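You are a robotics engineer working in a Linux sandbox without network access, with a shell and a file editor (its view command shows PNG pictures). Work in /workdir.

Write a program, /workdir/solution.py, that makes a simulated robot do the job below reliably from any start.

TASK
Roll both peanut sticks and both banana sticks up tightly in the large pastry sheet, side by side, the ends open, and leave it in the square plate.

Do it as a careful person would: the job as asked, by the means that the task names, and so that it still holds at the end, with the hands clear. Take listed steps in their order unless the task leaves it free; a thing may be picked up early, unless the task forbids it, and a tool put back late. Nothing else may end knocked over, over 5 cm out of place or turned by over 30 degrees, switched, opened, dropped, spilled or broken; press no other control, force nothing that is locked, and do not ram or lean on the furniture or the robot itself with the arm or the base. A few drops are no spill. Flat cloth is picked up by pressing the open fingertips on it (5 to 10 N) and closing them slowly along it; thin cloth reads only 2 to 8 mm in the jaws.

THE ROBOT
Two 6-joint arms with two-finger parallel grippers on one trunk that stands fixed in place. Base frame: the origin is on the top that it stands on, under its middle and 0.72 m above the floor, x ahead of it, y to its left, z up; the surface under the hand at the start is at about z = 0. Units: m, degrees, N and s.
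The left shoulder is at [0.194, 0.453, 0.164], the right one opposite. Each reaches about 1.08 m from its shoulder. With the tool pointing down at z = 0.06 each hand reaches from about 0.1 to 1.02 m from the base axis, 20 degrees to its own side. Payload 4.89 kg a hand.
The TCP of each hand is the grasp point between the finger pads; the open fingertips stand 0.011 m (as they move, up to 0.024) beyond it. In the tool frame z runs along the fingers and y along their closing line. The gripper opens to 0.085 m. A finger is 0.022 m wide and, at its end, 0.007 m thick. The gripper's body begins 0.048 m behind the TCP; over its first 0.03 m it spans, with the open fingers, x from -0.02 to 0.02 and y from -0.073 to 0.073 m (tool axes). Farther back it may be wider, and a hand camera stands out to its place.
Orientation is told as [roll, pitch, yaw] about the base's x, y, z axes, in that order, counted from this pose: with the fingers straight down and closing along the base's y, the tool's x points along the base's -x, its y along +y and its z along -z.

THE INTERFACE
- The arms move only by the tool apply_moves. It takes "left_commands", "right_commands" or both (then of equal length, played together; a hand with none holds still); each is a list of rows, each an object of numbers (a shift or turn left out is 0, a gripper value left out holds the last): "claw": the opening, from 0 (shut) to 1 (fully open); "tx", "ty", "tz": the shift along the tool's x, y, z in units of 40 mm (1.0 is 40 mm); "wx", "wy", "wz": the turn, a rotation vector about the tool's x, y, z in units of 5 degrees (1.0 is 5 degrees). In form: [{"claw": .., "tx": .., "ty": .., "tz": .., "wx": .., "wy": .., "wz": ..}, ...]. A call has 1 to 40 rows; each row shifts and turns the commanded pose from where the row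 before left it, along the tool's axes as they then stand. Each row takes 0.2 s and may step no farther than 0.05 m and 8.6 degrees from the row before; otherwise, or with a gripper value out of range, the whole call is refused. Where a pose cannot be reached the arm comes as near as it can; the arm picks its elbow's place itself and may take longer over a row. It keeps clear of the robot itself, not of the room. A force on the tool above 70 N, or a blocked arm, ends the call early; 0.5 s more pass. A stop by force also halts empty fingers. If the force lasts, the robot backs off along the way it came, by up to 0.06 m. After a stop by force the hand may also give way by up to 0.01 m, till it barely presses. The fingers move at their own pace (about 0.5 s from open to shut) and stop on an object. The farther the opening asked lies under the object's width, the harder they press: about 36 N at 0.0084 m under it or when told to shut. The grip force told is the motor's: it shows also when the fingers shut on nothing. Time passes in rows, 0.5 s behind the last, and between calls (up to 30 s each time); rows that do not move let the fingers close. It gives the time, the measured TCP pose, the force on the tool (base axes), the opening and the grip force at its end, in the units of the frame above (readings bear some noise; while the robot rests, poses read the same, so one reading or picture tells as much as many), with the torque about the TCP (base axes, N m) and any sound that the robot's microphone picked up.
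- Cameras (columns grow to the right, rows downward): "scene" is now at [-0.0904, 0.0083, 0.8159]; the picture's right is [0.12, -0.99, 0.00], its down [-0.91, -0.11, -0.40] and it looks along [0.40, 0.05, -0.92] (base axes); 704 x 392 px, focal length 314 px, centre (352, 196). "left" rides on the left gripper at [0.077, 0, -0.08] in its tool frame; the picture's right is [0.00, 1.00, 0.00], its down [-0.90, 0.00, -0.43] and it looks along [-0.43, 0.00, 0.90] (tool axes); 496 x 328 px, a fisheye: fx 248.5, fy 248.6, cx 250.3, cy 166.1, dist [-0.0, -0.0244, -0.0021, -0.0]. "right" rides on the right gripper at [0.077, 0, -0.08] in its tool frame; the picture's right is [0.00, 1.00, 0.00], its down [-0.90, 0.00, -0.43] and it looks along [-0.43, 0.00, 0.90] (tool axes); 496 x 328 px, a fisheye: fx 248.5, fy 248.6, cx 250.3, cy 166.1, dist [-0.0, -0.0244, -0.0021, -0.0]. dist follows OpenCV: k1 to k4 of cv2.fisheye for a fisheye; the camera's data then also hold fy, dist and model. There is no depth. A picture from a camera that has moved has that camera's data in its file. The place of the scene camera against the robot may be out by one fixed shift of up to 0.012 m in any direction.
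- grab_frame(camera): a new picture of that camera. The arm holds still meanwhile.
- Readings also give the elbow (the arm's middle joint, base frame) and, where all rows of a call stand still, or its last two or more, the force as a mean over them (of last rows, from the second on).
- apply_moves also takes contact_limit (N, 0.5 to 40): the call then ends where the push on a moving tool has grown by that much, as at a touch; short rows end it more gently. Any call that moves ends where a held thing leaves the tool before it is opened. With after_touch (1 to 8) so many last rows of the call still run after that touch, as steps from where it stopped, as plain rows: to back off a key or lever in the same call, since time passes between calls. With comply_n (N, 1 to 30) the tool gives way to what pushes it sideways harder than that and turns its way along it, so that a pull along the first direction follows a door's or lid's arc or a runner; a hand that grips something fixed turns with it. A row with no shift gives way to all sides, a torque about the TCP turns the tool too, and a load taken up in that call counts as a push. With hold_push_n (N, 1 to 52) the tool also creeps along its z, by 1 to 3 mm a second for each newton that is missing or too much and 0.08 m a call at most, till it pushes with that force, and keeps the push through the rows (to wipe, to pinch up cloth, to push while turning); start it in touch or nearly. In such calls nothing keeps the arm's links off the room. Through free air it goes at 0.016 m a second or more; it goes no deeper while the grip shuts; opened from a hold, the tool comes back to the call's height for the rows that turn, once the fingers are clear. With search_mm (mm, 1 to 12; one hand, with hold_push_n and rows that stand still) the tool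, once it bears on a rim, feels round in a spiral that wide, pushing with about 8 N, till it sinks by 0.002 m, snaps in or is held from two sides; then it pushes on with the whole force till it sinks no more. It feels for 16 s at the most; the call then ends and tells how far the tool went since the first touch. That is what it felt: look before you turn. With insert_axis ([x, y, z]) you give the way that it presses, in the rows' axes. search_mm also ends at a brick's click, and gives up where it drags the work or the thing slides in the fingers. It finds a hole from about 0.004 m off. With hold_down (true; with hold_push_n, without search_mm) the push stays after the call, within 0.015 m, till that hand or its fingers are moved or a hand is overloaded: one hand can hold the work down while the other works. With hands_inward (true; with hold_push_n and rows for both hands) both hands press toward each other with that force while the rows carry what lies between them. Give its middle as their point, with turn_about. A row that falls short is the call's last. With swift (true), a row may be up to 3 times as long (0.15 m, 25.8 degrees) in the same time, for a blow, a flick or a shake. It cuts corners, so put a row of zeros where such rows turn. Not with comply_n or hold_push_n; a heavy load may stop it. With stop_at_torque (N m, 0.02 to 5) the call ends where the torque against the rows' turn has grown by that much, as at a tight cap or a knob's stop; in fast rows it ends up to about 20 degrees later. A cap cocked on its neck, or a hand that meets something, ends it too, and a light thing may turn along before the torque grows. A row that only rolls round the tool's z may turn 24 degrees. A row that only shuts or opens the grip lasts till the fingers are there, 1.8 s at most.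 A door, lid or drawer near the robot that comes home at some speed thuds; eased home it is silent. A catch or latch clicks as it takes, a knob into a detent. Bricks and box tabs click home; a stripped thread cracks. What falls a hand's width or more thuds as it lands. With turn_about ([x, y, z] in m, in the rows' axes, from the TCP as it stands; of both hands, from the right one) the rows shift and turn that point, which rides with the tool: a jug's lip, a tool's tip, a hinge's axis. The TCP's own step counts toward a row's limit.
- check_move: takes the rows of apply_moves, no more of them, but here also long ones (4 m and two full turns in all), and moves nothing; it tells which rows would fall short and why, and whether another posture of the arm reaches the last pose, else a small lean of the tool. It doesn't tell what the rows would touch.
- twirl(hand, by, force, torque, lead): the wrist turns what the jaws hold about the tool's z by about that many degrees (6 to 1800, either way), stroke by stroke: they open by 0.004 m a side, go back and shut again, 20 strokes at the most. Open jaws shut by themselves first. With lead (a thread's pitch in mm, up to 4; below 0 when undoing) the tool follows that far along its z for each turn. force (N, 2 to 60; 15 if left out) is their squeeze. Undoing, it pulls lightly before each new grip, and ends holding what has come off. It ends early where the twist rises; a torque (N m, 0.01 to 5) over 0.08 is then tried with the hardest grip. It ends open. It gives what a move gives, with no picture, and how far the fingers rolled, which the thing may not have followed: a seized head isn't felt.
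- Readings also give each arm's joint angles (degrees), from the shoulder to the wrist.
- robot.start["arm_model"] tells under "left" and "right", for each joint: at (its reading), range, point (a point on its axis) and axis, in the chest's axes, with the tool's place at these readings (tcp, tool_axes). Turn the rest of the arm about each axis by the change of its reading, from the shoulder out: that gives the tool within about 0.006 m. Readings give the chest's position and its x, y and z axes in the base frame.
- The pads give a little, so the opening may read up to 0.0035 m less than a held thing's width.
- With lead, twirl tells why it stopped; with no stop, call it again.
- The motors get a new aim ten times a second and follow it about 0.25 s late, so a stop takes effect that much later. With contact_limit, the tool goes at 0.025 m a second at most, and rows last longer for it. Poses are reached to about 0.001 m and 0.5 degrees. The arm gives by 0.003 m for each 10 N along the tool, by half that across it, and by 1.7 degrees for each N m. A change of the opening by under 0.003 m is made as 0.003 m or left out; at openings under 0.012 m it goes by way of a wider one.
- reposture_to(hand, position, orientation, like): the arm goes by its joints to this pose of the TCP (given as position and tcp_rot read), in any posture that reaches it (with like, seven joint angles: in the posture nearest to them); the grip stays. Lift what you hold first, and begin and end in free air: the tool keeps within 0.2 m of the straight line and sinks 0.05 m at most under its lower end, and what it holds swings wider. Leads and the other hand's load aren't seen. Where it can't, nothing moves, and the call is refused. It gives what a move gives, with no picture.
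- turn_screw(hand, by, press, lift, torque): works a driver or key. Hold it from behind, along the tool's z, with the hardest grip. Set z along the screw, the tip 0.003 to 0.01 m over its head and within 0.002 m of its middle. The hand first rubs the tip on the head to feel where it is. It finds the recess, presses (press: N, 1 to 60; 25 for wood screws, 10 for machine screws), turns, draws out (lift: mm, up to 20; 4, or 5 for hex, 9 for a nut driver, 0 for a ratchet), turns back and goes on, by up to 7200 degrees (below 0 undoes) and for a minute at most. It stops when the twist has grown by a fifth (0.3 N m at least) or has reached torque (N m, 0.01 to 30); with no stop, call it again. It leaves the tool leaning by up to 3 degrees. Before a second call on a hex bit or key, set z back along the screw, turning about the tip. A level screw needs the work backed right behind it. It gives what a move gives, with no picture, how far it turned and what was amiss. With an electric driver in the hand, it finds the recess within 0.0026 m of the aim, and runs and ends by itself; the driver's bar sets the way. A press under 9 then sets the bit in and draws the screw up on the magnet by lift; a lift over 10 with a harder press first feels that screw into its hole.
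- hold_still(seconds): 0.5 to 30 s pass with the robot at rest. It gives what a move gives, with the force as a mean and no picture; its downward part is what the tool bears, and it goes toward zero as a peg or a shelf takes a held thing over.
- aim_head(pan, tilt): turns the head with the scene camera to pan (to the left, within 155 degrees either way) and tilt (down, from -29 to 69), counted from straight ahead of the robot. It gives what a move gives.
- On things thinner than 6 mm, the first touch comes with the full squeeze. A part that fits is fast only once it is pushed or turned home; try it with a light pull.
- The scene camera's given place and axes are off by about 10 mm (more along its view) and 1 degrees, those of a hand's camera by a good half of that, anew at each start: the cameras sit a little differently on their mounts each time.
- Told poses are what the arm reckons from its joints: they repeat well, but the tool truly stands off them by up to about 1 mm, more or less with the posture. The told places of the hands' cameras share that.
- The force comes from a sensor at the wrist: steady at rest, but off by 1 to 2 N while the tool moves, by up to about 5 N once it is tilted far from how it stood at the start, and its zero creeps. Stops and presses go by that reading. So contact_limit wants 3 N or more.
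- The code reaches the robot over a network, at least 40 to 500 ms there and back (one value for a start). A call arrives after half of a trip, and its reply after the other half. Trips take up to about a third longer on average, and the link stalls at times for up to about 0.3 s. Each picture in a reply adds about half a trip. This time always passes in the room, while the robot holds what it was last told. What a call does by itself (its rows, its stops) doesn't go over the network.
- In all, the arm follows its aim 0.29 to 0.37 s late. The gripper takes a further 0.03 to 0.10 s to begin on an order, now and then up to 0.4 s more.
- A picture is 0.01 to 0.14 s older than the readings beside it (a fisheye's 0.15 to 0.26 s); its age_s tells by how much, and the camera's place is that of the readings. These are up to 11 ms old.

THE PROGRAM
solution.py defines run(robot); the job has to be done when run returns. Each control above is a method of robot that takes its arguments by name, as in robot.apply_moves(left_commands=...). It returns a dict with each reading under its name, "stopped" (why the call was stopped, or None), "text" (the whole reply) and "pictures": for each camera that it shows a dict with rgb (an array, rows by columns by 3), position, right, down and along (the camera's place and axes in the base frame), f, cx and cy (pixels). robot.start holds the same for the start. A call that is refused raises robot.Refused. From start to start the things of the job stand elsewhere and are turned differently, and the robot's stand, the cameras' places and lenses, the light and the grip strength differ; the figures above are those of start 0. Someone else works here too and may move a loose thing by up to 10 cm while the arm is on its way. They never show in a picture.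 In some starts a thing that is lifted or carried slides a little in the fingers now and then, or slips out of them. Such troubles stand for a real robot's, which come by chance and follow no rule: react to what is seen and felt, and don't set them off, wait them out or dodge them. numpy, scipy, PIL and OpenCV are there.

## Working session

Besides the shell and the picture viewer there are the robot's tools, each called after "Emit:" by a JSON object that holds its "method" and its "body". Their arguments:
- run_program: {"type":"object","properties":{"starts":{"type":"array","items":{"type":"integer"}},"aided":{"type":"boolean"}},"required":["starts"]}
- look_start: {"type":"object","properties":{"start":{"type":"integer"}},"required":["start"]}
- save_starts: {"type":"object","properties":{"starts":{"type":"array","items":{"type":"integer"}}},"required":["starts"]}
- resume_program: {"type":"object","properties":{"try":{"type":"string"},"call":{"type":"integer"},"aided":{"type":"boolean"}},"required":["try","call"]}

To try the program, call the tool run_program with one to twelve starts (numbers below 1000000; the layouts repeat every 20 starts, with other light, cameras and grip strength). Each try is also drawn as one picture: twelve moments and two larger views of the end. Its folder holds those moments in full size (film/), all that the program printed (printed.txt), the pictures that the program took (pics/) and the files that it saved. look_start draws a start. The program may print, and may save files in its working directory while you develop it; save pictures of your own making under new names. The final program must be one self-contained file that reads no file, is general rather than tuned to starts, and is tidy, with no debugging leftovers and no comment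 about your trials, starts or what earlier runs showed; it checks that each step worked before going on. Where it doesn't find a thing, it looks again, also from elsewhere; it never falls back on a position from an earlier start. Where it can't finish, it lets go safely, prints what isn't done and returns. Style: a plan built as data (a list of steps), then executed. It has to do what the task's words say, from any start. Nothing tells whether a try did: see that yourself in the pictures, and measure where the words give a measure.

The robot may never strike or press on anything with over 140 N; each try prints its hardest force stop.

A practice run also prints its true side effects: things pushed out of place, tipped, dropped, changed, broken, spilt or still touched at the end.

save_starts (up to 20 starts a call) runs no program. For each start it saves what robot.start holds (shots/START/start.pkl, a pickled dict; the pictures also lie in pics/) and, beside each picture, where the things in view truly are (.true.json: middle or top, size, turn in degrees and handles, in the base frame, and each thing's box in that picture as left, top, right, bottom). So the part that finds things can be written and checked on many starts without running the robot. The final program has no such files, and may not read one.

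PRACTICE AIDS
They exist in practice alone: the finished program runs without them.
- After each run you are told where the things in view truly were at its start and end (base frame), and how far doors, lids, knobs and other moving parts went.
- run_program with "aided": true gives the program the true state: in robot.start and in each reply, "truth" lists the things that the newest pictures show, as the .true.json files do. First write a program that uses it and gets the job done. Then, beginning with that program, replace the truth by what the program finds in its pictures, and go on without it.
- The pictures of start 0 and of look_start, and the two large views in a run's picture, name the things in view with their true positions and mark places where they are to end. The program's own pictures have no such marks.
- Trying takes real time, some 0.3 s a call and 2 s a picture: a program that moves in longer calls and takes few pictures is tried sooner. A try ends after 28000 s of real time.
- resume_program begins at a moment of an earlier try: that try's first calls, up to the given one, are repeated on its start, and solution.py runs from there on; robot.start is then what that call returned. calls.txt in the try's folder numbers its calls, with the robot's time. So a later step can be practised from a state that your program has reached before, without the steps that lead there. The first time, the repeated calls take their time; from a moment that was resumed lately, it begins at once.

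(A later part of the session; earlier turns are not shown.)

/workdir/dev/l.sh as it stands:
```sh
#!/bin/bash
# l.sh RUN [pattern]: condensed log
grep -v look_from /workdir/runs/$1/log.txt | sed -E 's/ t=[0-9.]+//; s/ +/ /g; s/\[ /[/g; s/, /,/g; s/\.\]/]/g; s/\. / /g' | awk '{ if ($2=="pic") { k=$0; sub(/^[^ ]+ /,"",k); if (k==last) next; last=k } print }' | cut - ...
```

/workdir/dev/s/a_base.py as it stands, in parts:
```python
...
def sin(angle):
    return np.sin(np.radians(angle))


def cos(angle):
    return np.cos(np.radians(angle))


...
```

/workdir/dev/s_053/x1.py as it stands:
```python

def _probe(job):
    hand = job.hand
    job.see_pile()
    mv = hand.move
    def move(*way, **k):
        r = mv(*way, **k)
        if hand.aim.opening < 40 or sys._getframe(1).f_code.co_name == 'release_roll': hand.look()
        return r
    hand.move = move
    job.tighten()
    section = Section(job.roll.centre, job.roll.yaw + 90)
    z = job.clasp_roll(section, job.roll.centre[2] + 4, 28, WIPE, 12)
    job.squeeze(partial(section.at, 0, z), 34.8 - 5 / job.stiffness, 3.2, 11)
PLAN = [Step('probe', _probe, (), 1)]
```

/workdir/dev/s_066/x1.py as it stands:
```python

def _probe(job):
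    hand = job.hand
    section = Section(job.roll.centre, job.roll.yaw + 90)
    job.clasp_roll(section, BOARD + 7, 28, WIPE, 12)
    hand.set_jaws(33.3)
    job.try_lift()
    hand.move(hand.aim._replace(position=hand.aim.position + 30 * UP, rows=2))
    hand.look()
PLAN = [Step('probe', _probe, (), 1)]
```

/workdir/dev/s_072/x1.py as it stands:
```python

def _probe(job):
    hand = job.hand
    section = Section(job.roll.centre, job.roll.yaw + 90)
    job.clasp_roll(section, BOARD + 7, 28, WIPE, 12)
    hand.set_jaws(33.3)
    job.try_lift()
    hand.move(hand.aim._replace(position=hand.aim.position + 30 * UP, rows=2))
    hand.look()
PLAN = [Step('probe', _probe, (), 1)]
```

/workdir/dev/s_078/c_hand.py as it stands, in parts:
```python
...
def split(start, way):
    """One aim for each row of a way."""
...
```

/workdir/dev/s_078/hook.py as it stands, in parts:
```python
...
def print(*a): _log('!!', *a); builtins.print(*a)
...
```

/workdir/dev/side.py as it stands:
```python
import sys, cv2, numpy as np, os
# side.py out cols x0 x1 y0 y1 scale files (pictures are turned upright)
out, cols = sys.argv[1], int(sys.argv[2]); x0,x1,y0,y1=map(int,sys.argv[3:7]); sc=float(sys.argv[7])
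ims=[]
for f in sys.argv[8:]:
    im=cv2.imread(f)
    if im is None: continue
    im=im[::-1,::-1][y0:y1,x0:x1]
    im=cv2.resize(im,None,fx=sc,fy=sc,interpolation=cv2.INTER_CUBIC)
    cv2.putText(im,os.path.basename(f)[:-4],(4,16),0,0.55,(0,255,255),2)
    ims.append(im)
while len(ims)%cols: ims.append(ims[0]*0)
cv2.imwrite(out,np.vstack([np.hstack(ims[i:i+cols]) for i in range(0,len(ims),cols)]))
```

```bash
cd /workdir; R=runs/078_start901; python3 dev/side.py /tmp/a.png 4 90 410 20 300 1.2 $R/v030*.png $R/v037*.png $R/v046*.png $R/v052*.png $R/v090*.png $R/v098*.png $R/v106*.png $R/v115*.png; R=runs/078_start910; ls $R | grep png | tr '\n' ' '; dev/l.sh 078_start910 190 | sed -n '/== lay the sheet/,/== lay the peanut/p' | head -60
```

```text
film.png v006_survey.png v009_survey.png v012_survey.png v015_survey.png v018_survey.png v021_find_filling.png v024_lay_sheet.png v030_lay_sheet.png v037_crimp_lip.png v040_lay_sheet.png v046_lay_sheet.png v049_lay_sheet.png v055_lay_sheet.png v061_lay_sheet.png v064_lay_sheet.png v067_lay_sheet.png v073_lay_sheet.png v076_lay_pair.png v088_lay_pair.png v091_lay_pair.png v103_lay_pair.png v111_wind_inner_flap.png v116_wind_inner_flap.png v119_wind_inner_flap.png v124_wind_inner_flap.png v127_wind_inner_flap.png v136_wind_inner_flap.png v139_wind_outer_flap.png v148_wind_outer_flap.png v151_close_roll.png v164_choose_landing.png v167_serve.png v174_serve.png v180_serve.png v183_serve.png v186_inspect.png v189_endview.png == lay the sheet across the board call 21
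 seen the sheet [B(249.6,42.6,8 y-12.0 203.5x199.6) B(251.3,42.0,8 y347.8 199.4x121.8) False]
[25] drag_sheet l15 p=[255.2 34.9 30 ] r=[0.0,0.2,-102.4] F=[0.3,-0.5,3.8] w=50.4 g=0.4 
[26] drag_sheet l15 p=[255.3 34.7 29.9] r=[0.0,-0.1,-6.0] F=[0.6,0.9,6.1] w=50.4 g=1.2 
[27] drag_sheet l3 p=[254.2 33.9 68.4] r=[0.0,-0.1,-5.4] F=[-0.1,-0.1,-0.4] w=50.4 g=0.1 
 seen the sheet [B(249.4,42.7,8 y-12.0 203.5x199.6) B(245.3,22.0,8 y80.9 181.5x121.7) True]
== crimp a lip into the hanging end call 30
[31] scoop l7 p=[231.5 -70.5 34.1] r=[20.0,-0.1,-8.8] F=[-0.4,0.3,-0.3] w=22.4 g=0.0 
[32] scoop l14 p=[230.6 -69.3 36.8] r=[34.9,0.4,-9.2] F=[-0.9,1.4,-0.7] w=1.2 g=35.8 
[33] crimp_lip l11 p=[233 -53.3 33.4] r=[-0.1,0.2,-9.3] F=[0.0,0.0,2.8] w=1.2 g=35.9 
[34] crimp_lip l7 p=[232.7 -52.9 84.3] r=[-0.1,0.2,-9.3] F=[0.0,0.0,-0.3] w=26.4 g=0.0 
 seen the sheet [B(249.5,42.7,8 y-12.0 203.5x199.6) B(245.6,23.2,8 y80.8 172.4x121.3) True]
== turn the sheet round call 37
 seen the sheet [B(249.4,42.6,8 y-12.0 203.5x199.6) B(245.9,25.4,8 y81.0 177.1x121.8) True]
[41] smooth_sheet l7 p=[252.1 66.2 27.9] r=[0.0,0.1,-9.2] F=[-1.1,1.3,5.6] w=60.1 g=0.0 
[42] smooth_sheet l10 p=[253.5 73.2 23 ] r=[-0.4,0.0,-9.2] F=[-2.1,-3.8,5.6] w=77.2 g=3.1 
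[43] smooth_sheet l3 p=[254.5 75.2 61.3] r=[0.4,0.3,-8.7] F=[-0.2,0.0,-0.1] w=76.0 g=0.0 
 seen the sheet [B(249.4,42.2,8 y-12.0 203.5x199.6) B(246.0,23.0,8 y81.0 172.8x121.5) True]
[50] smooth_sheet l8 p=[253.2 61.5 27.9] r=[0.1,-0.1,-9.2] F=[-1.1,0.6,6.5] w=60.5 g=1.0 
[51] smooth_sheet l12 p=[254.4 70.8 21.3] r=[-0.5,-0.1,-9.2] F=[-2.8,-3.1,7.2] w=81.3 g=4.1 
[52] smooth_sheet l3 p=[254.3 72.6 49.3] r=[0.4,0.1,-9.2] F=[0.0,0.2,-0.3] w=80.0 g=0.1 stopped in row 3 (left hand): the held thing left the tool; the commanded pose is now the measured one
 seen the sheet [B(249.5,42.6,8 y-12.1 203.5x199.6) B(247.1,28.7,8 y81.0 176.7x122.4) True]
[56] drag_sheet l15 p=[238.8 -24.8 30.1] r=[0.0,0.2,-99.0] F=[-0.2,-0.1,3.0] w=50.1 g=0.4 
[57] drag_sheet l6 p=[237 -35.4 29.9] r=[0.0,0.3,-98.9] F=[-0.2,4.5,6.0] w=50.4 g=0.2 
[58] drag_sheet l3 p=[236.8 -36.8 68.7] r=[-0.2,-0.3,-98.9] F=[0.0,0.0,-0.4] w=50.1 g=0.1 
 seen the sheet [B(249.0,42.4,8 y-12.0 203.5x199.6) B(245.1,25.4,8 y81.0 178.6x120.7) True]
[68] drag_sheet l14 p=[236.8 -27.3 30 ] r=[0.0,-0.1,-99.3] F=[-0.6,1.7,7.0] w=50.4 g=0.5 
[69] drag_sheet l6 p=[235.9 -33.2 30 ] r=[0.0,0.1,-99.3] F=[0.1,5.8,7.1] w=50.4 g=1.0 
[70] drag_sheet l3 p=[235.3 -36.3 67.8] r=[0.5,-0.1,-98.8] F=[0.0,0.0,-0.4] w=50.1 g=0.1 
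 seen the sheet [B(249.3,42.5,8 y-12.0 203.5x199.6) B(244.9,19.5,8 y81.7 179.1x121.3) True]
== lay the peanut sticks on the sheet call 73
```

View /tmp/a.png

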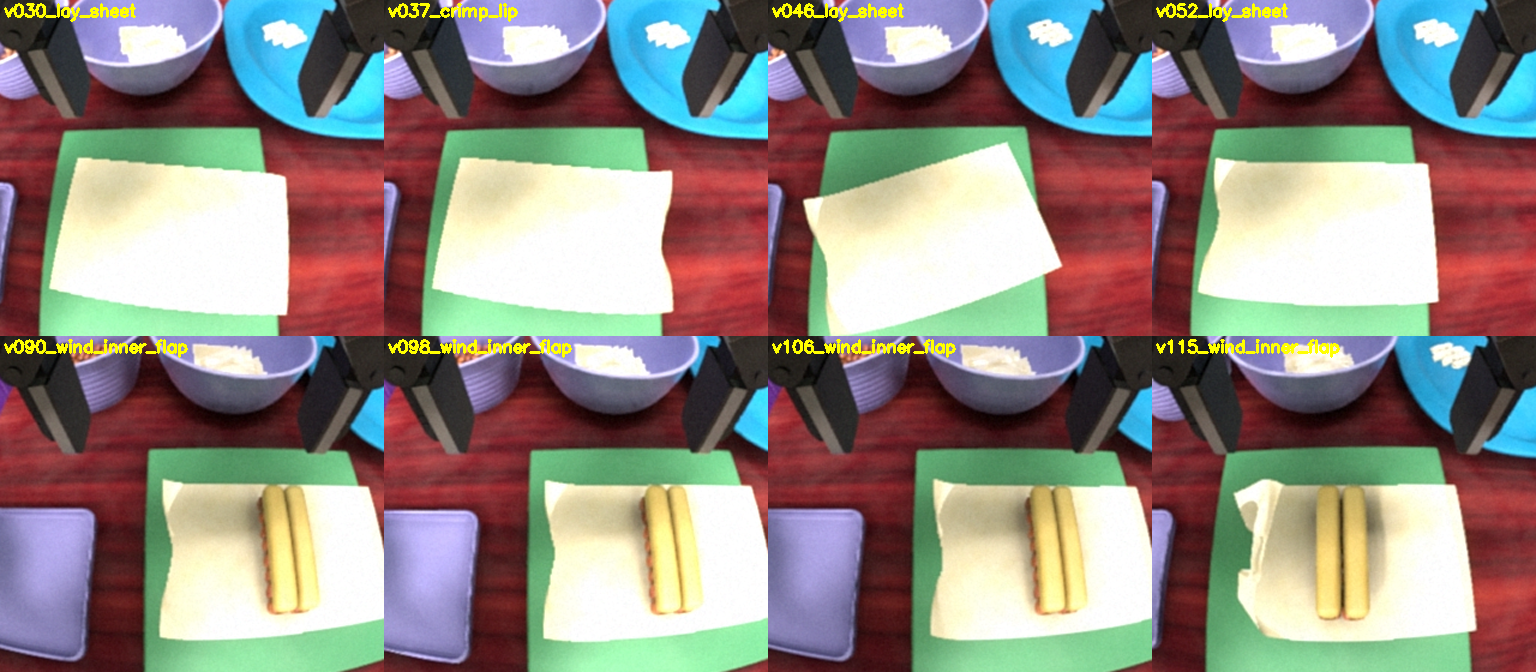

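```bash
cd /workdir; cat > dev/lips.py <<'E'
import sys,re,numpy as np
for r in sys.argv[1:]:
    try: t=open(r+'/log.txt').read()
    except: continue
    o=[]; last=None; step=''
    for l in t.split('\n'):
        if l.startswith('=='): step=l
        m=re.match(r'\s+seen the (?:spread )?sheet \[B\(([-\d.]+),([-\d.]+),\d+ y([-\d.]+) [\d.]+x([\d.]+)\) B\(([-\d.]+),([-\d.]+),\d+ y([-\d.]+) ([\d.]+)x',l)
        if m:
            bx,by,byaw,bw,x,y,yaw,L=map(float,m.groups())
            a=np.radians(byaw); d=np.array([x-bx,y-by]); ac=d@[-np.sin(a),np.cos(a)]
            cur=(-ac+L/2-bw/2,L,(yaw-byaw)%180-90)
            if o and o[-1].startswith('c'): o.append(f'loss{cur[0]-last[0]:.1f} L{L:.0f}')
            last=cur
        m=re.match(r'\[\d+\] (scoop|crimp_lip|pinch_lip|pluck|wind) l(\d+) .* F=\[(.*?)\] w=([-\d.]+) g=([\d.]+)',l)
        if m and float(m[5])>3:
            if m[1]=='scoop' and 'crimp' in step: o.append(f'| oh{last[0]:.1f} e{last[2]:.0f}')
            if m[1]=='scoop' and 'outer' in step: o.append('| OUT')
            if m[1]=='pinch_lip': o.append(f'| (oh{last[0]:.0f} L{last[1]:.0f}) end{end:.0f}')
            o.append(f'{m[1][:2]}{m[4]}')
        m=re.match(r"\s+seen the sheet's end ([\d.]+)",l)
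        if m: end=float(m[1])
        if l.startswith('!! Could'): o.append('X')
    print(r[5:].replace('_start','_'),' '.join(o))
E
python3 dev/lips.py runs/053_* runs/066_* runs/072_* runs/078_* | cut -c1-250
```

```text
053_500 | oh13.0 e4 sc1.2 cr0.9 loss-9.7 L191 | (oh12 L188) end81 pi0.0 wi0.0 X | (oh12 L188) end81 pi0.9 wi0.3 | OUT sc1.2 wi1.2
053_501 | oh12.1 e3 sc1.2 cr1.2 loss-9.1 L190 | (oh12 L190) end81 pi1.2 wi1.2 | OUT sc1.2 wi1.2
053_503 | oh13.5 e-0 sc0.0 cr0.0 loss-5.6 L194 | (oh14 L193) end88 pi0.0 wi0.0 X | (oh14 L193) end88 pi0.0 wi0.0 X | (oh14 L193) end88 pi0.0 wi0.0 X pl2.0 wi2.0 | OUT sc1.2 wi0.8 X | OUT sc1.2 wi1.2 X X
053_504 | oh11.7 e-6 sc1.3 cr1.3 loss-9.8 L187 | (oh11 L186) end78 pi1.3 wi1.3 | OUT sc1.3 wi1.3
053_505 | oh13.0 e2 sc1.3 cr1.3 loss-9.6 L188 | (oh13 L188) end80 pi1.3 wi1.3 | OUT sc1.3 wi1.3
053_507 | oh12.5 e4 sc1.2 cr1.2 loss-8.0 L189 | (oh12 L187) end79 pi1.2 wi1.2 | OUT sc1.5 wi1.5
053_508 | oh11.0 e-0 sc1.5 cr1.5 loss-9.5 L189 | (oh9 L189) end79 pi1.2 wi1.2 | OUT sc1.2 wi1.2
053_509 | oh10.8 e1 sc1.2 cr1.2 loss-7.6 L189 | (oh9 L189) end80 pi1.2 wi1.2 | OUT sc1.2 wi1.2
053_510 | oh11.9 e5 sc1.2 cr1.2 loss-8.8 L188 | (oh11 L185) end76 pi1.2 wi1.2 | OUT sc1.2 wi1.2
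053_511 | oh12.2 e1 sc1.1 cr1.1 loss-8.9 L189 | (oh11 L190) end81 pi1.1 wi1.1 | OUT sc1.1 wi1.1 X X
053_513 | oh13.3 e5 sc1.0 cr1.0 loss-8.8 L189 | (oh13 L190) end82 pi1.0 wi1.0 | OUT sc1.0 wi1.0
053_514 | oh12.3 e-2 sc1.0 cr0.7 loss-9.8 L188 | (oh11 L194) end85 pi1.0 wi1.0 | OUT sc1.0 wi1.0 X X X X X
066_500 | oh12.0 e-1 sc0.9 cr0.3 loss-10.1 L187 | (oh10 L186) end74 pi1.5 wi1.5 X | (oh10 L186) end77 pi0.0 X | (oh10 L186) end78 pi0.0 X pl13.9 wi8.1 X
066_503 | oh13.9 e0 sc0.4 X | oh10.3 e0 sc1.2 cr1.2 loss-7.5 L189 | (oh14 L189) end81 pi1.2 wi1.2 | OUT sc1.2 wi0.4
066_511 | oh11.8 e1 sc1.1 cr1.1 loss-10.4 L188 | (oh10 L187) end78 pi1.1 wi1.1 X | (oh10 L187) end88 pi1.4 wi1.4 | OUT sc1.1 wi1.1 X X X X X
066_514 | oh13.4 e1 sc1.0 cr1.0 loss-9.7 L189 | (oh13 L190) end82 pi1.0 wi1.0 | OUT sc1.0 wi1.0 X X X X X
066_602 | oh11.0 e0 sc1.3 cr1.3 loss-7.3 L190 | (oh11 L186) end77 pi1.3 wi1.3 | OUT sc1.3 wi1.3
066_606 | oh11.8 e1 sc1.2 cr1.2 loss-6.3 L190 | (oh10 L182) end91 pi0.0 X | (oh10 L182) end86 pi0.0 X | (oh10 L182) end81 pi1.6 wi0.8 | OUT sc1.2 wi1.2 X X X X X
066_612 | oh12.1 e4 sc1.3 cr1.3 loss-9.8 L190 | (oh11 L177) end77 pi1.3 wi1.3 | OUT sc1.3 wi1.3 X X X
066_615 | oh11.8 e4 sc1.1 cr1.1 loss-8.6 L189 | (oh12 L189) end80 pi1.1 wi1.1 | OUT sc1.1 wi1.1
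066_616 | oh11.8 e-1 sc1.3 cr1.3 loss-8.8 L188 | (oh11 L184) end77 pi1.3 wi1.3 | OUT sc1.3 wi1.3
066_617 | oh10.3 e-4 sc1.2 cr1.2 loss-7.3 L188 | (oh12 L187) end79 pi1.2 wi1.2 | OUT sc1.6 wi1.6 | (oh12 L187) end79 pi0.8 wi0.0 X | (oh12 L187) end79 pi0.0 X | (oh12 L187) end79 pi0.0 X pl16.4 wi16.4 wi16.4 wi17.2 X
066_618 | oh10.2 e4 sc1.2 cr1.2 loss-9.3 L188 | (oh12 L187) end79 pi1.2 wi1.2 | OUT sc1.2 wi1.2
066_619 | oh9.6 e1 sc1.1 cr1.1 loss-9.0 L188 | (oh11 L188) end79 pi1.1 wi1.1 | OUT sc1.1 wi1.1
072_700 | oh8.0 e-3 sc1.1 cr1.1 loss-6.3 L191 | (oh8 L187) end81 pi1.1 wi0.9 | OUT sc1.1 wi1.1 X X X X X
072_701 | oh10.4 e2 sc0.0 X | oh9.9 e2 sc1.3 cr1.3 loss-6.7 L193 X X X | (oh9 L191) end83 pi1.3 wi0.6 | OUT sc1.3 wi1.3 X X X X X
072_702 | oh10.5 e0 sc1.2 cr1.2 loss-22.4 L178 | (oh9 L183) end77 pi0.9 wi0.3 | OUT sc1.2 wi1.2
072_703 | oh9.2 e1 sc1.3 cr1.3 loss-8.1 L189 | (oh9 L189) end81 pi1.3 wi1.3 | OUT sc1.3 wi1.3
072_704 | oh8.4 e2 sc0.0 X | oh9.4 e3 sc0.0 X | oh9.9 e3 sc0.0 X | oh10.3 e3 sc0.0 X
072_705 | oh9.4 e2 sc1.2 cr1.2 loss-8.8 L188 | (oh9 L187) end79 pi1.2 wi1.2 | OUT sc1.2 wi1.2
072_706 | oh11.5 e3 sc1.2 cr1.2 loss-8.4 L189 | (oh9 L189) end80 pi1.2 wi1.2 | OUT sc1.2 wi1.2
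072_707 | oh10.8 e-1 sc1.2 cr1.2 loss-8.7 L189 | (oh9 L190) end82 pi1.2 wi1.2 | OUT sc1.2 wi1.2
072_708 X X X
072_711 | oh8.9 e-3 sc1.1 cr1.1 loss-7.9 L189 | (oh8 L186) end77 pi1.1 wi1.1 | OUT sc1.1 wi1.1
072_712 | oh9.3 e3 sc0.5 cr0.0 loss-5.3 L194 | (oh10 L193) end87 pi0.0 X | (oh10 L193) end84 pi0.5 wi0.0 wi0.0 X | OUT sc0.0 X | OUT sc0.0 X pl1.6 wi1.6 X
072_714 | oh10.5 e-1 sc1.2 cr1.2 loss-9.5 L188 | (oh10 L188) end80 pi1.2 wi1.2 | OUT sc1.2 wi1.2
078_900 | oh14.0 e-2 sc1.2 cr1.2 loss-5.3 L192 | (oh10 L194) end84 pi1.5 wi1.2 | OUT sc1.2 wi1.2
078_901 | oh13.9 e-6 sc0.5 cr0.0 loss-7.6 L191 | (oh10 L189) end83 pi0.0 X | (oh10 L189) end84 pi0.0 X pl2.3 wi2.3 X pl2.3 X X
078_904 | oh14.3 e2 sc1.6 cr1.6 loss-10.4 L188 | (oh12 L190) end82 pi1.6 wi1.6 | OUT sc1.6 wi1.6
078_908 | oh13.4 e1 sc1.5 cr1.5 loss-11.6 L185 | (oh9 L190) end82 pi1.1 wi1.1 | OUT sc1.1 wi1.1
078_909 | oh11.6 e-1 sc1.2 cr1.2 loss-9.7 L187 | (oh9 L186) end77 pi1.2 wi1.2 | OUT sc1.5 wi1.5 X X X X
078_910 | oh12.1 e3 sc1.2 cr1.2 loss-5.8 L172 | (oh13 L179) end90 pi0.0 X | (oh13 L179) end91 pi0.0 X pl1.6 wi1.6 | OUT sc0.8 wi0.4
078_913 | oh13.6 e3 sc1.6 cr1.6 loss-10.4 L190 | (oh11 L188) end81 pi1.6 wi1.2 | OUT sc1.6 wi1.6
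078_915 | oh13.5 e0 sc1.3 cr1.3 loss-6.9 L190 | (oh12 L190) end82 pi1.3 wi1.3 | OUT sc1.7 wi1.3
078_916 | oh12.1 e0 sc1.5 cr1.5 loss-6.9 L190 | (oh12 L189) end81 pi1.5 wi1.5 | OUT sc1.5 wi1.5
078_917 | oh13.8 e3 sc1.3 cr1.3 loss-8.7 L188 | (oh12 L188) end80 pi1.3 wi1.3 | OUT sc1.7 wi1.7
078_918 | oh14.0 e3 sc1.6 cr1.6 loss-6.8 L185 | (oh12 L185) end76 pi1.6 wi1.6 | OUT sc1.2 wi1.2
078_919 | oh14.8 e3 sc1.6 cr1.3 loss-4.6 L191 | (oh11 L192) end83 pi1.6 wi1.3 | OUT sc1.3 wi1.3
```

```bash
cd /workdir; ls -d runs/07[3-7]*; for r in runs/07[3-7]*; do echo $r; grep -h "pic \|seen the sheet\|scoop\|crimp_lip" $r/log.txt | cut -c1-170 | head -12; done; cat dev/s/x1.py; cat dev/r.py
```

```text
runs/074_start503
runs/075_start503
runs/076_start503
runs/077_start503
runs/074_start503
[43] scoop l7 t=63.7 p=[ 253.7 -116.    34.7] r=[20.2, 0.0, 1.1] F=[-0.3, -0.8, 0.0] w=21.6 g=0.0 
[44] scoop l14 t=67.2 p=[ 253.3 -114.6   36. ] r=[34.9, 0.2, 1.1] F=[-0.2, -1.0, -0.9] w=1.2 g=36.7 
[45] crimp_lip l11 t=70.1 p=[253.1 -98.   33.2] r=[0.1, 0.1, 1.1] F=[-2.5, 2.7, 8.0] w=1.2 g=36.9 
[46] crimp_lip l7 t=72.6 p=[252.8 -98.1  84.1] r=[0.0, 0.0, 1.1] F=[-0.5, -0.5, -0.2] w=26.0 g=0.0 
    seen the sheet [B(250.0,1.0,8 y0.6 202.4x199.1) B(251.5,-8.6,8 y271.0 191.6x122.3) True]
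runs/075_start503
[43] scoop l7 t=63.7 p=[ 252.9 -110.6   33.7] r=[20.1, 0.0, 1.1] F=[-0.1, -0.6, -0.1] w=21.6 g=0.0 
[44] scoop l14 t=67.2 p=[ 253.6 -109.7   36.5] r=[35.0, 0.0, 1.1] F=[-0.3, -0.9, -0.8] w=1.6 g=36.5 
[45] crimp_lip l11 t=70.1 p=[253.4 -92.9  33.4] r=[0.3, 0.0, 1.1] F=[-0.8, -0.7, 1.3] w=1.6 g=36.9 
[46] crimp_lip l7 t=72.6 p=[252.7 -92.4  83.6] r=[-0.5, -0.2, 1.1] F=[-0.4, -0.6, -0.2] w=26.0 g=0.1 
    seen the sheet [B(250.0,0.9,8 y0.6 202.4x199.1) B(251.5,-9.1,8 y271.2 185.5x122.5) True]
runs/076_start503
[43] scoop l7 t=63.7 p=[ 253.4 -110.9   34.2] r=[19.9, 0.0, 1.0] F=[-0.1, -0.7, 0.1] w=21.6 g=0.0 
[44] scoop l14 t=67.2 p=[ 253.3 -110.5   35.9] r=[35.1, -0.2, 1.1] F=[-0.4, -0.9, -0.8] w=1.2 g=36.5 
[45] crimp_lip l11 t=70.1 p=[252.9 -93.2  33.3] r=[0.1, 0.2, 1.1] F=[-1.1, -0.5, 2.4] w=1.2 g=36.9 
[46] crimp_lip l7 t=72.6 p=[252.8 -93.5  84. ] r=[0.2, 0.2, 1.1] F=[-0.4, -0.5, -0.3] w=26.4 g=0.0 
    seen the sheet [B(250.1,0.8,8 y0.7 202.4x199.1) B(251.3,-3.4,8 y271.0 180.9x122.5) True]
runs/077_start503
[43] scoop l7 t=63.7 p=[ 252.9 -115.3   33.9] r=[20.1, 0.0, 1.1] F=[0.0, -0.7, -0.1] w=21.6 g=0.0 
[44] scoop l14 t=67.2 p=[ 253.2 -114.9   36.3] r=[35.1, 0.0, 1.1] F=[-0.4, -0.4, -0.7] w=1.2 g=36.5 
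[45] crimp_lip l11 t=70.2 p=[253.6 -98.4  33.3] r=[0.0, -0.1, 1.1] F=[-1.2, -0.5, 1.4] w=0.8 g=36.9 
[46] crimp_lip l7 t=72.6 p=[252.7 -97.2  83.6] r=[0.0, 0.2, 1.1] F=[-1.1, -0.4, -0.4] w=26.4 g=0.1 
    seen the sheet [B(250.3,0.7,8 y0.7 202.4x199.1) B(251.8,-7.4,8 y271.6 189.0x123.1) True]
OFFS = -0.5
def _probe(job):
    hand = job.hand; hand.aim = hand.measured(85)
    job.sheet = job.sheet._replace(centre=job.sheet.point(OFFS))
    job.attempt = 0
    job.crimp_lip()
_run = lambda robot: carry_out(Job(robot), Step('probe', _probe, (), 1))
# r.py RUN CALL [extra files]: build solution.py so that it resumes at the step that was running at that call
import sys, re, base64, subprocess, pickle
run, call = sys.argv[1], int(sys.argv[2])
titles = []; best = None
for l in open(f'/workdir/runs/{run}/log.txt'):
    m = re.match(r'== (.*) call (\d+)', l)
    if m and int(m[2]) <= call: best = (m[1], int(m[2]))
blob = base64.b64encode(open(f'/workdir/runs/{run}/state{best[1]:03d}.pkl', 'rb').read()).decode()
open('/workdir/dev/s/_resume.py', 'w').write(f'''
import base64
_init = Job.__init__
def _init2(self, robot):
    _init(self, robot); robot.n = {call}
    for k, v in pickle.loads(base64.b64decode("{blob}")).items():
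        if k in ('mount', 'warmth'): setattr(self.hand, k, v)
        else: setattr(self, k, Box(*v) if isinstance(v, tuple) and len(v) == 4 else v)
Job.__init__ = _init2
PLAN = PLAN[[s.title for s in PLAN].index({best[0]!r}):]
''')
print(best)
subprocess.run(['/workdir/dev/b.sh', '_resume.py', *sys.argv[3:]])
```

```bash
cd /workdir; R=runs/078_start909; dev/l.sh 078_start909 190 | sed -n '/== lay the peanut/,$p' | grep -v 'shift_sticks\|descend\|squeeze\|try_lift' | head -40; ls $R | grep png | tr '\n' ' '
```

```text
== lay the peanut sticks on the sheet call 70
 seen a peanut stick [B(236.8,284.2,4 y4.4 90.9x12.7) B(239.8,243.3,4 y4.7 90.7x12.8)]
 seen a peanut stick [B(233.7,-13.9,9 y0.9 91.9x15.7) B(233.2,1.8,9 y1.3 92.8x15.6)]
== lay the banana sticks on them call 85
 seen a banana stick [B(245.5,161.9,4 y4.2 90.5x14.6) B(242.4,202.7,4 y4.3 91.7x14.7)]
 seen a banana stick [B(232.7,-15.0,25 y1.1 93.8x16.5) B(232.1,1.6,25 y1.2 92.9x16.4)]
== press the sticks together call 100
[101] press_pile l2 p=[233.6 -7 71.8] r=[0.1,0.1,1.1] F=[-0.6,0.5,1.0] w=44.7 g=0.1 
[103] press_pile l2 p=[233.6 -7.4 34.3] r=[0.0,0.1,1.1] F=[-0.4,0.5,0.4] w=35.7 g=0.0 
[104] press_pile l3 p=[233.7 -7.3 34.9] r=[0.0,0.1,1.1] F=[-0.9,-0.2,-0.6] w=32.4 g=2.8 
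[105] press_pile l7 p=[233.3 -7.2 82.8] r=[-0.1,0.0,1.1] F=[-0.7,-0.3,0.2] w=39.3 g=0.1 
== wind the inner flap round the sticks call 105
 seen the sheet's end 77.01
[109] pinch_lip l11 p=[231.9 69.6 35.1] r=[0.0,0.1,1.1] F=[-0.5,0.4,0.7] w=1.2 g=38.6 
[111] wind l15 p=[234.4 -42 58.4] r=[59.6,-0.1,0.9] F=[-1.8,-1.6,-0.6] w=1.2 g=38.0 
[112] wind l12 p=[234.1 -30.8 100.2] r=[-0.2,-0.2,1.2] F=[-0.7,0.4,0.0] w=14.1 g=0.0 
 seen the pastry [92.31 22.02 False False]
== wind the outer flap round them call 115
 seen the sheet's end 105.15
[119] scoop l6 p=[237.4 -115.6 34.6] r=[19.8,-0.2,1.3] F=[-1.5,-0.2,1.1] w=22.5 g=0.0 
[120] scoop l14 p=[235.2 -114.3 36.4] r=[34.9,0.0,1.0] F=[-1.1,0.5,0.6] w=1.5 g=37.4 
[121] check<wind left hand would fall short: row 12,13 (row 12: the arm would meet the robot's body; short by 0.01 m and 8.0 degrees; another post
[122] check<wind left hand would fall short: row 12 (row 12: the arm would meet the robot's body; short by 0.011 m and 8.0 degrees; another posture
[123] check<wind left hand would fall short: row 11 (row 11: the arm would meet the robot's body; short by 0.005 m and 3.0 degrees; no clear postur
[125] wind l15 p=[232.5 36.9 65.5] r=[-38.9,0.1,1.0] F=[0.5,-0.2,-1.9] w=1.5 g=36.9 
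[126] wind l8 p=[232.2 33.8 89.8] r=[0.0,-0.3,1.0] F=[-0.8,0.0,0.1] w=39.9 g=0.0 
 seen the pastry [17.55 74.44 False True]
!! Could not wind the outer flap round them: the outer flap does not lie round the roll.
[130] let_go l4 p=[246.5 -6.7 148.3] r=[0.1,0.1,1.0] F=[-1.0,-0.1,0.2] w=85.2 g=0.0 
 seen the pastry [17.04 74.52 False True]
!! Could not wind the outer flap round them: a stick has left the pile.
[134] let_go l4 p=[246.3 -6.7 149.1] r=[-0.3,0.3,1.5] F=[-0.9,0.8,0.4] w=85.2 g=0.1 
 seen the pastry [17.39 74.52 False True]
!! Could not wind the outer flap round them: a stick has left the pile.
[138] let_go l4 p=[246.3 -6.7 149.1] r=[-0.3,0.3,1.5] F=[-1.2,0.8,0.3] w=85.2 g=0.1 
 seen the pastry [16.94 74.52 False True]
!! Could not wind the outer flap round them: a stick has left the pile.
[142] let_go l4 p=[246.3 -6.7 149.1] r=[-0.3,0.3,1.5] F=[-1.1,0.9,0.4] w=85.2 g=0.0 
!! Not done: wind the outer flap round them; close the roll on both sides; tighten the roll; find room in the plate; put the roll in the plate; leave the roll tightly closed.
film.png v006_survey.png v009_survey.png v012_survey.png v015_survey.png v018_survey.png v021_find_filling.png v024_lay_sheet.png v030_lay_sheet.png v036_lay_sheet.png v043_crimp_lip.png v046_lay_sheet.png v052_lay_sheet.png v058_lay_sheet.png v064_lay_sheet.png v070_lay_sheet.png v073_lay_pair.png v085_lay_pair.png v088_lay_pair.png v100_lay_pair.png v108_wind_inner_flap.png v115_wind_inner_flap.png v118_wind_outer_flap.png v129_wind_outer_flap.png v133_wind_outer_flap.png v137_wind_outer_flap.png v141_wind_outer_flap.png 
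```

```bash
cd /workdir; R=runs/078_start909; python3 dev/side.py /tmp/a.png 3 90 410 40 300 1.6 $R/v100*.png $R/v108*.png $R/v115*.png $R/v118*.png $R/v129*.png $R/v141*.png
```

```text
(no output)
```

View /tmp/a.png

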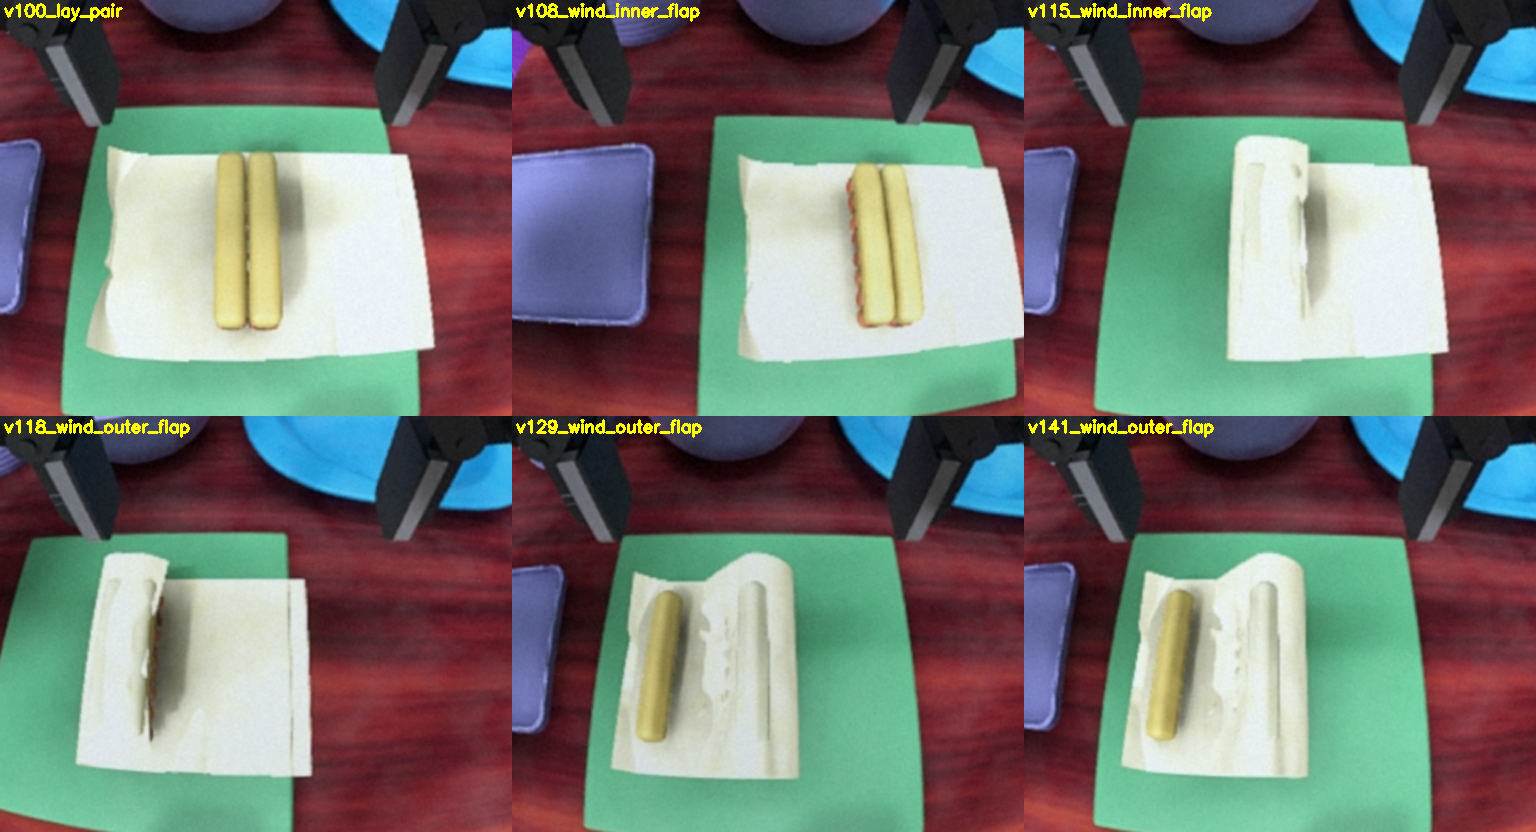

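View /workdir/runs/078_start909/film.png

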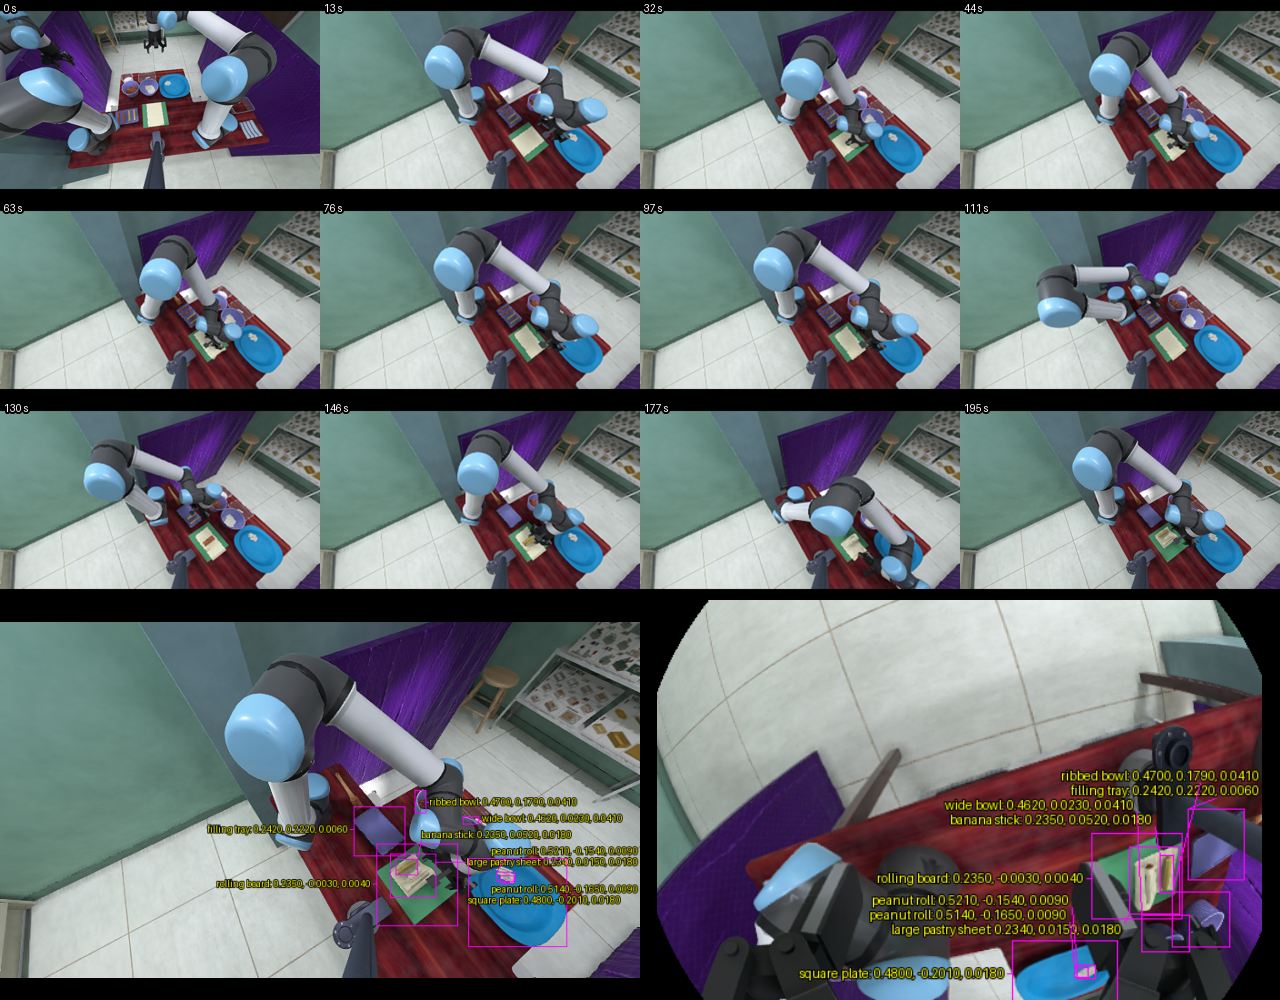

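```bash
cd /workdir; F=""; for r in runs/078_*; do f=$(ls $r/v*wind_outer_flap.png 2>/dev/null | head -1); [ -n "$f" ] && F="$F $f" && echo -n "$r "; done; python3 dev/side.py /tmp/a.png 6 110 290 90 290 1.5 $F; echo; for r in runs/078_*; do echo $r $(sed -n '/== wind the inner/,/== close/p' $r/log.txt | grep -E "seen the (pastry|sheet's end)|\] wind l15" | sed -E 's/.*wind l15.*r=\[([-0-9.]+).*F=(\[[^]]*\]).*/tilt\1 \2/; s/ +seen the //; s/(False|True)//g'); done
```

```text
runs/078_start900 runs/078_start904 runs/078_start908 runs/078_start909 runs/078_start910 runs/078_start913 runs/078_start915 runs/078_start916 runs/078_start917 runs/078_start918 runs/078_start919 
runs/078_start900 sheet's end 84.30 tilt59.7 [0.1, 0.5, 0.9] pastry [91.27 20.15 ] sheet's end 104.89 tilt-20.0 [1.5, -0.6, 0.4] pastry [22.27 28.76 ]
runs/078_start901 sheet's end 82.97 pastry [90.92 77.92 ] sheet's end 83.93 pastry [90.99 76.89 ] sheet's end 81.03 tilt59.7 [-0.5, 1.3, -3.0] pastry [88.91 68.10 ] pastry [89.00 68.10 ] sheet's end 65.01 pastry [77.08 63.92 ] sheet's end 50.03 pastry [77.08 46.02 ]
runs/078_start904 sheet's end 82.14 tilt59.4 [1.0, -3.5, -0.4] pastry [91.98 18.23 ] sheet's end 104.99 tilt-25.8 [-0.3, 0.7, 0.7] pastry [21.51 28.19 ]
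runs/078_start908 sheet's end 81.85 tilt60.0 [0.4, -0.5, -0.2] pastry [91.21 21.20 ] sheet's end 105.46 tilt-32.7 [2.9, -1.0, 0.8] pastry [19.26 30.88 ]
runs/078_start909 sheet's end 77.01 tilt59.6 [-1.8, -1.6, -0.6] pastry [92.31 22.02 ] sheet's end 105.15 tilt-38.9 [0.5, -0.2, -1.9] pastry [17.55 74.44 ] pastry [17.04 74.52 ] pastry [17.39 74.52 ] pastry [16.94 74.52 ]
runs/078_start910 sheet's end 90.28 pastry [90.81 53.76 ] sheet's end 90.57 pastry [91.02 72.03 ] sheet's end 89.92 tilt59.7 [-1.1, 2.1, -1.2] pastry [90.27 25.13 ] sheet's end 95.94 tilt-52.0 [1.3, -0.6, 0.0] pastry [24.83 21.28 ]
runs/078_start913 sheet's end 81.23 tilt59.8 [-1.4, 4.9, 0.5] pastry [92.34 19.74 ] sheet's end 105.12 tilt-44.7 [1.7, -0.6, -0.1] pastry [20.32 26.44 ]
runs/078_start915 sheet's end 81.51 tilt59.5 [3.8, 1.6, 1.4] pastry [91.08 20.20 ] sheet's end 105.35 tilt-59.9 [-0.6, 2.7, -0.2] pastry [20.60 30.54 ]
runs/078_start916 sheet's end 81.32 tilt60.1 [0.9, -0.5, 1.5] pastry [92.77 19.55 ] sheet's end 105.59 tilt-52.1 [-5.1, 0.6, 2.8] pastry [22.76 30.35 ]
runs/078_start917 sheet's end 80.22 tilt59.8 [0.2, 0.4, -0.4] pastry [91.08 21.22 ] sheet's end 105.43 tilt-44.9 [1.3, -1.2, 0.6] pastry [21.35 30.34 ]
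runs/078_start918 sheet's end 75.55 tilt59.8 [2.1, 6.2, 1.1] pastry [89.52 21.66 ] sheet's end 104.81 tilt-51.8 [-2.5, -2.3, -0.5] pastry [17.50 28.46 ]
runs/078_start919 sheet's end 83.10 tilt59.7 [0.3, 0.5, 3.4] pastry [90.95 19.46 ] sheet's end 104.79 tilt-44.8 [-1.8, -1.5, -2.3] pastry [20.83 28.62 ]
```

View /tmp/a.png

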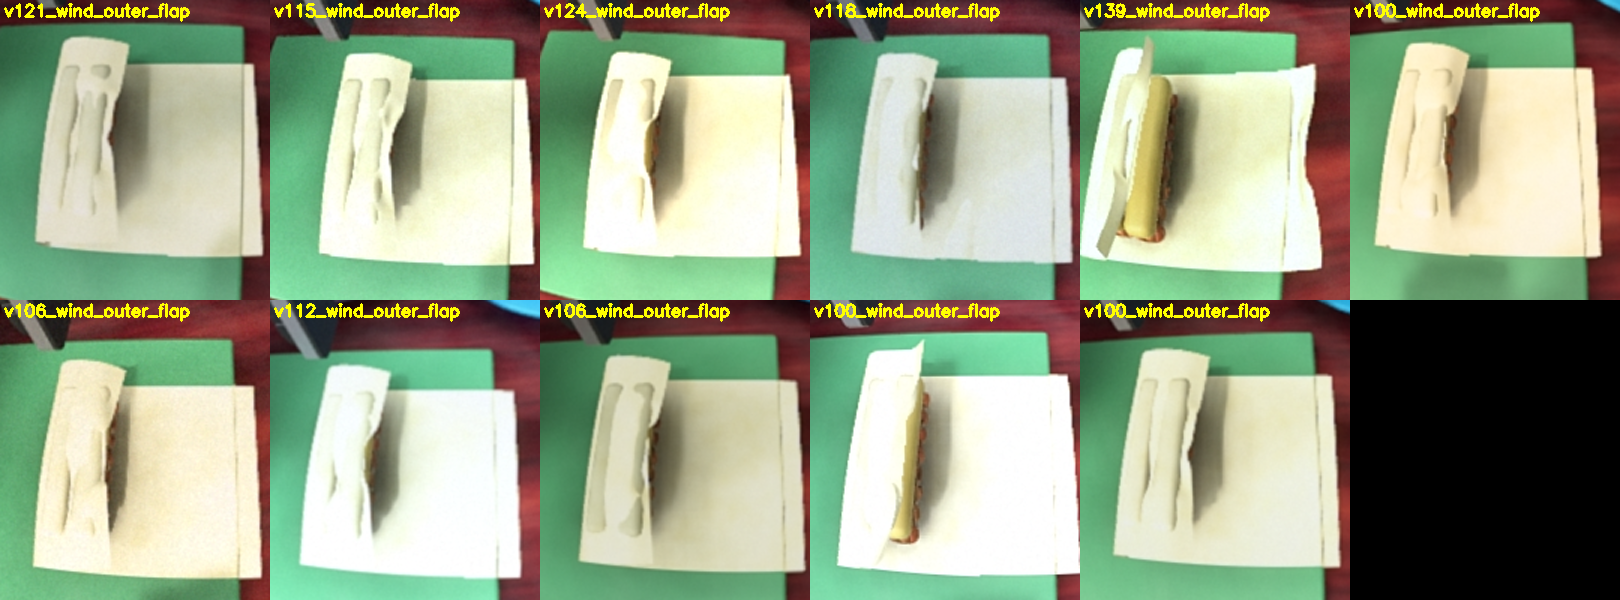

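```bash
cd /workdir; R=runs/078_start910; python3 dev/side.py /tmp/a.png 4 90 410 80 328 1.2 $R/v024*.png $R/v030*.png $R/v037*.png $R/v046*.png $R/v055*.png $R/v073*.png $R/v111*.png $R/v127*.png;  for r in 053_start503 066_start617 066_start511 066_start500; do echo $r $(sed -n '/== wind the inner/,/== tighten/p' runs/$r/log.txt | grep -E "seen the (pastry|sheet's end)|\] wind l1[5-9]|^!!|^==" | sed -E 's/.*wind l1.*r=\[([-0-9.]+).*F=(\[[^]]*\]).*/tilt\1/; s/ +seen the //; s/!!.*/X/; s/== (wind the|close) ([a-z]+).*/|\2/'); done
```

```text
053_start503 |inner sheet's end 88.19 tilt59.8 pastry [92.21 78.56 1.00] X sheet's end 88.07 tilt60.2 pastry [92.30 78.56 1.00] X sheet's end 87.94 tilt60.3 pastry [92.27 77.96 1.00] X sheet's end 88.04 tilt60.0 pastry [89.55 19.47 0.06] |outer sheet's end 102.40 tilt-44.9 pastry [90.49 21.37 0.21] X sheet's end 101.12 tilt-45.0 pastry [30.45 26.08 0.01] |the pastry [30.45 26.11 0.01] == tighten the roll call 164
066_start617 |inner sheet's end 79.00 tilt60.1 pastry [91.00 21.01 0.00] |outer sheet's end 106.00 tilt-44.9 pastry [15.98 72.01 0.00] |the pastry [15.01 72.01 0.00] sheet's end 79.00 tilt60.1 pastry [34.02 73.99 0.11] X pastry [34.99 73.99 0.11] sheet's end 79.01 X pastry [35.00 72.98 0.11] sheet's end 79.00 X pastry [35.00 72.99 0.12] sheet's end 78.01 tilt1.1 pastry [58.01 70.99 0.99] X X
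066_start511 |inner sheet's end 78.00 tilt59.9 pastry [91.94 80.20 0.99] X sheet's end 88.00 tilt60.4 pastry [91.93 29.10 0.04] |outer sheet's end 104.97 tilt-33.1 pastry [22.86 42.05 0.00] |the pastry [22.86 42.06 0.00] == tighten the roll call 121
066_start500 |inner sheet's end 74.38 tilt59.8 pastry [92.62 73.82 0.99] X sheet's end 77.30 X sheet's end 78.05 X sheet's end 76.37 tilt59.5 pastry [91.18 65.89 0.99] X X
```

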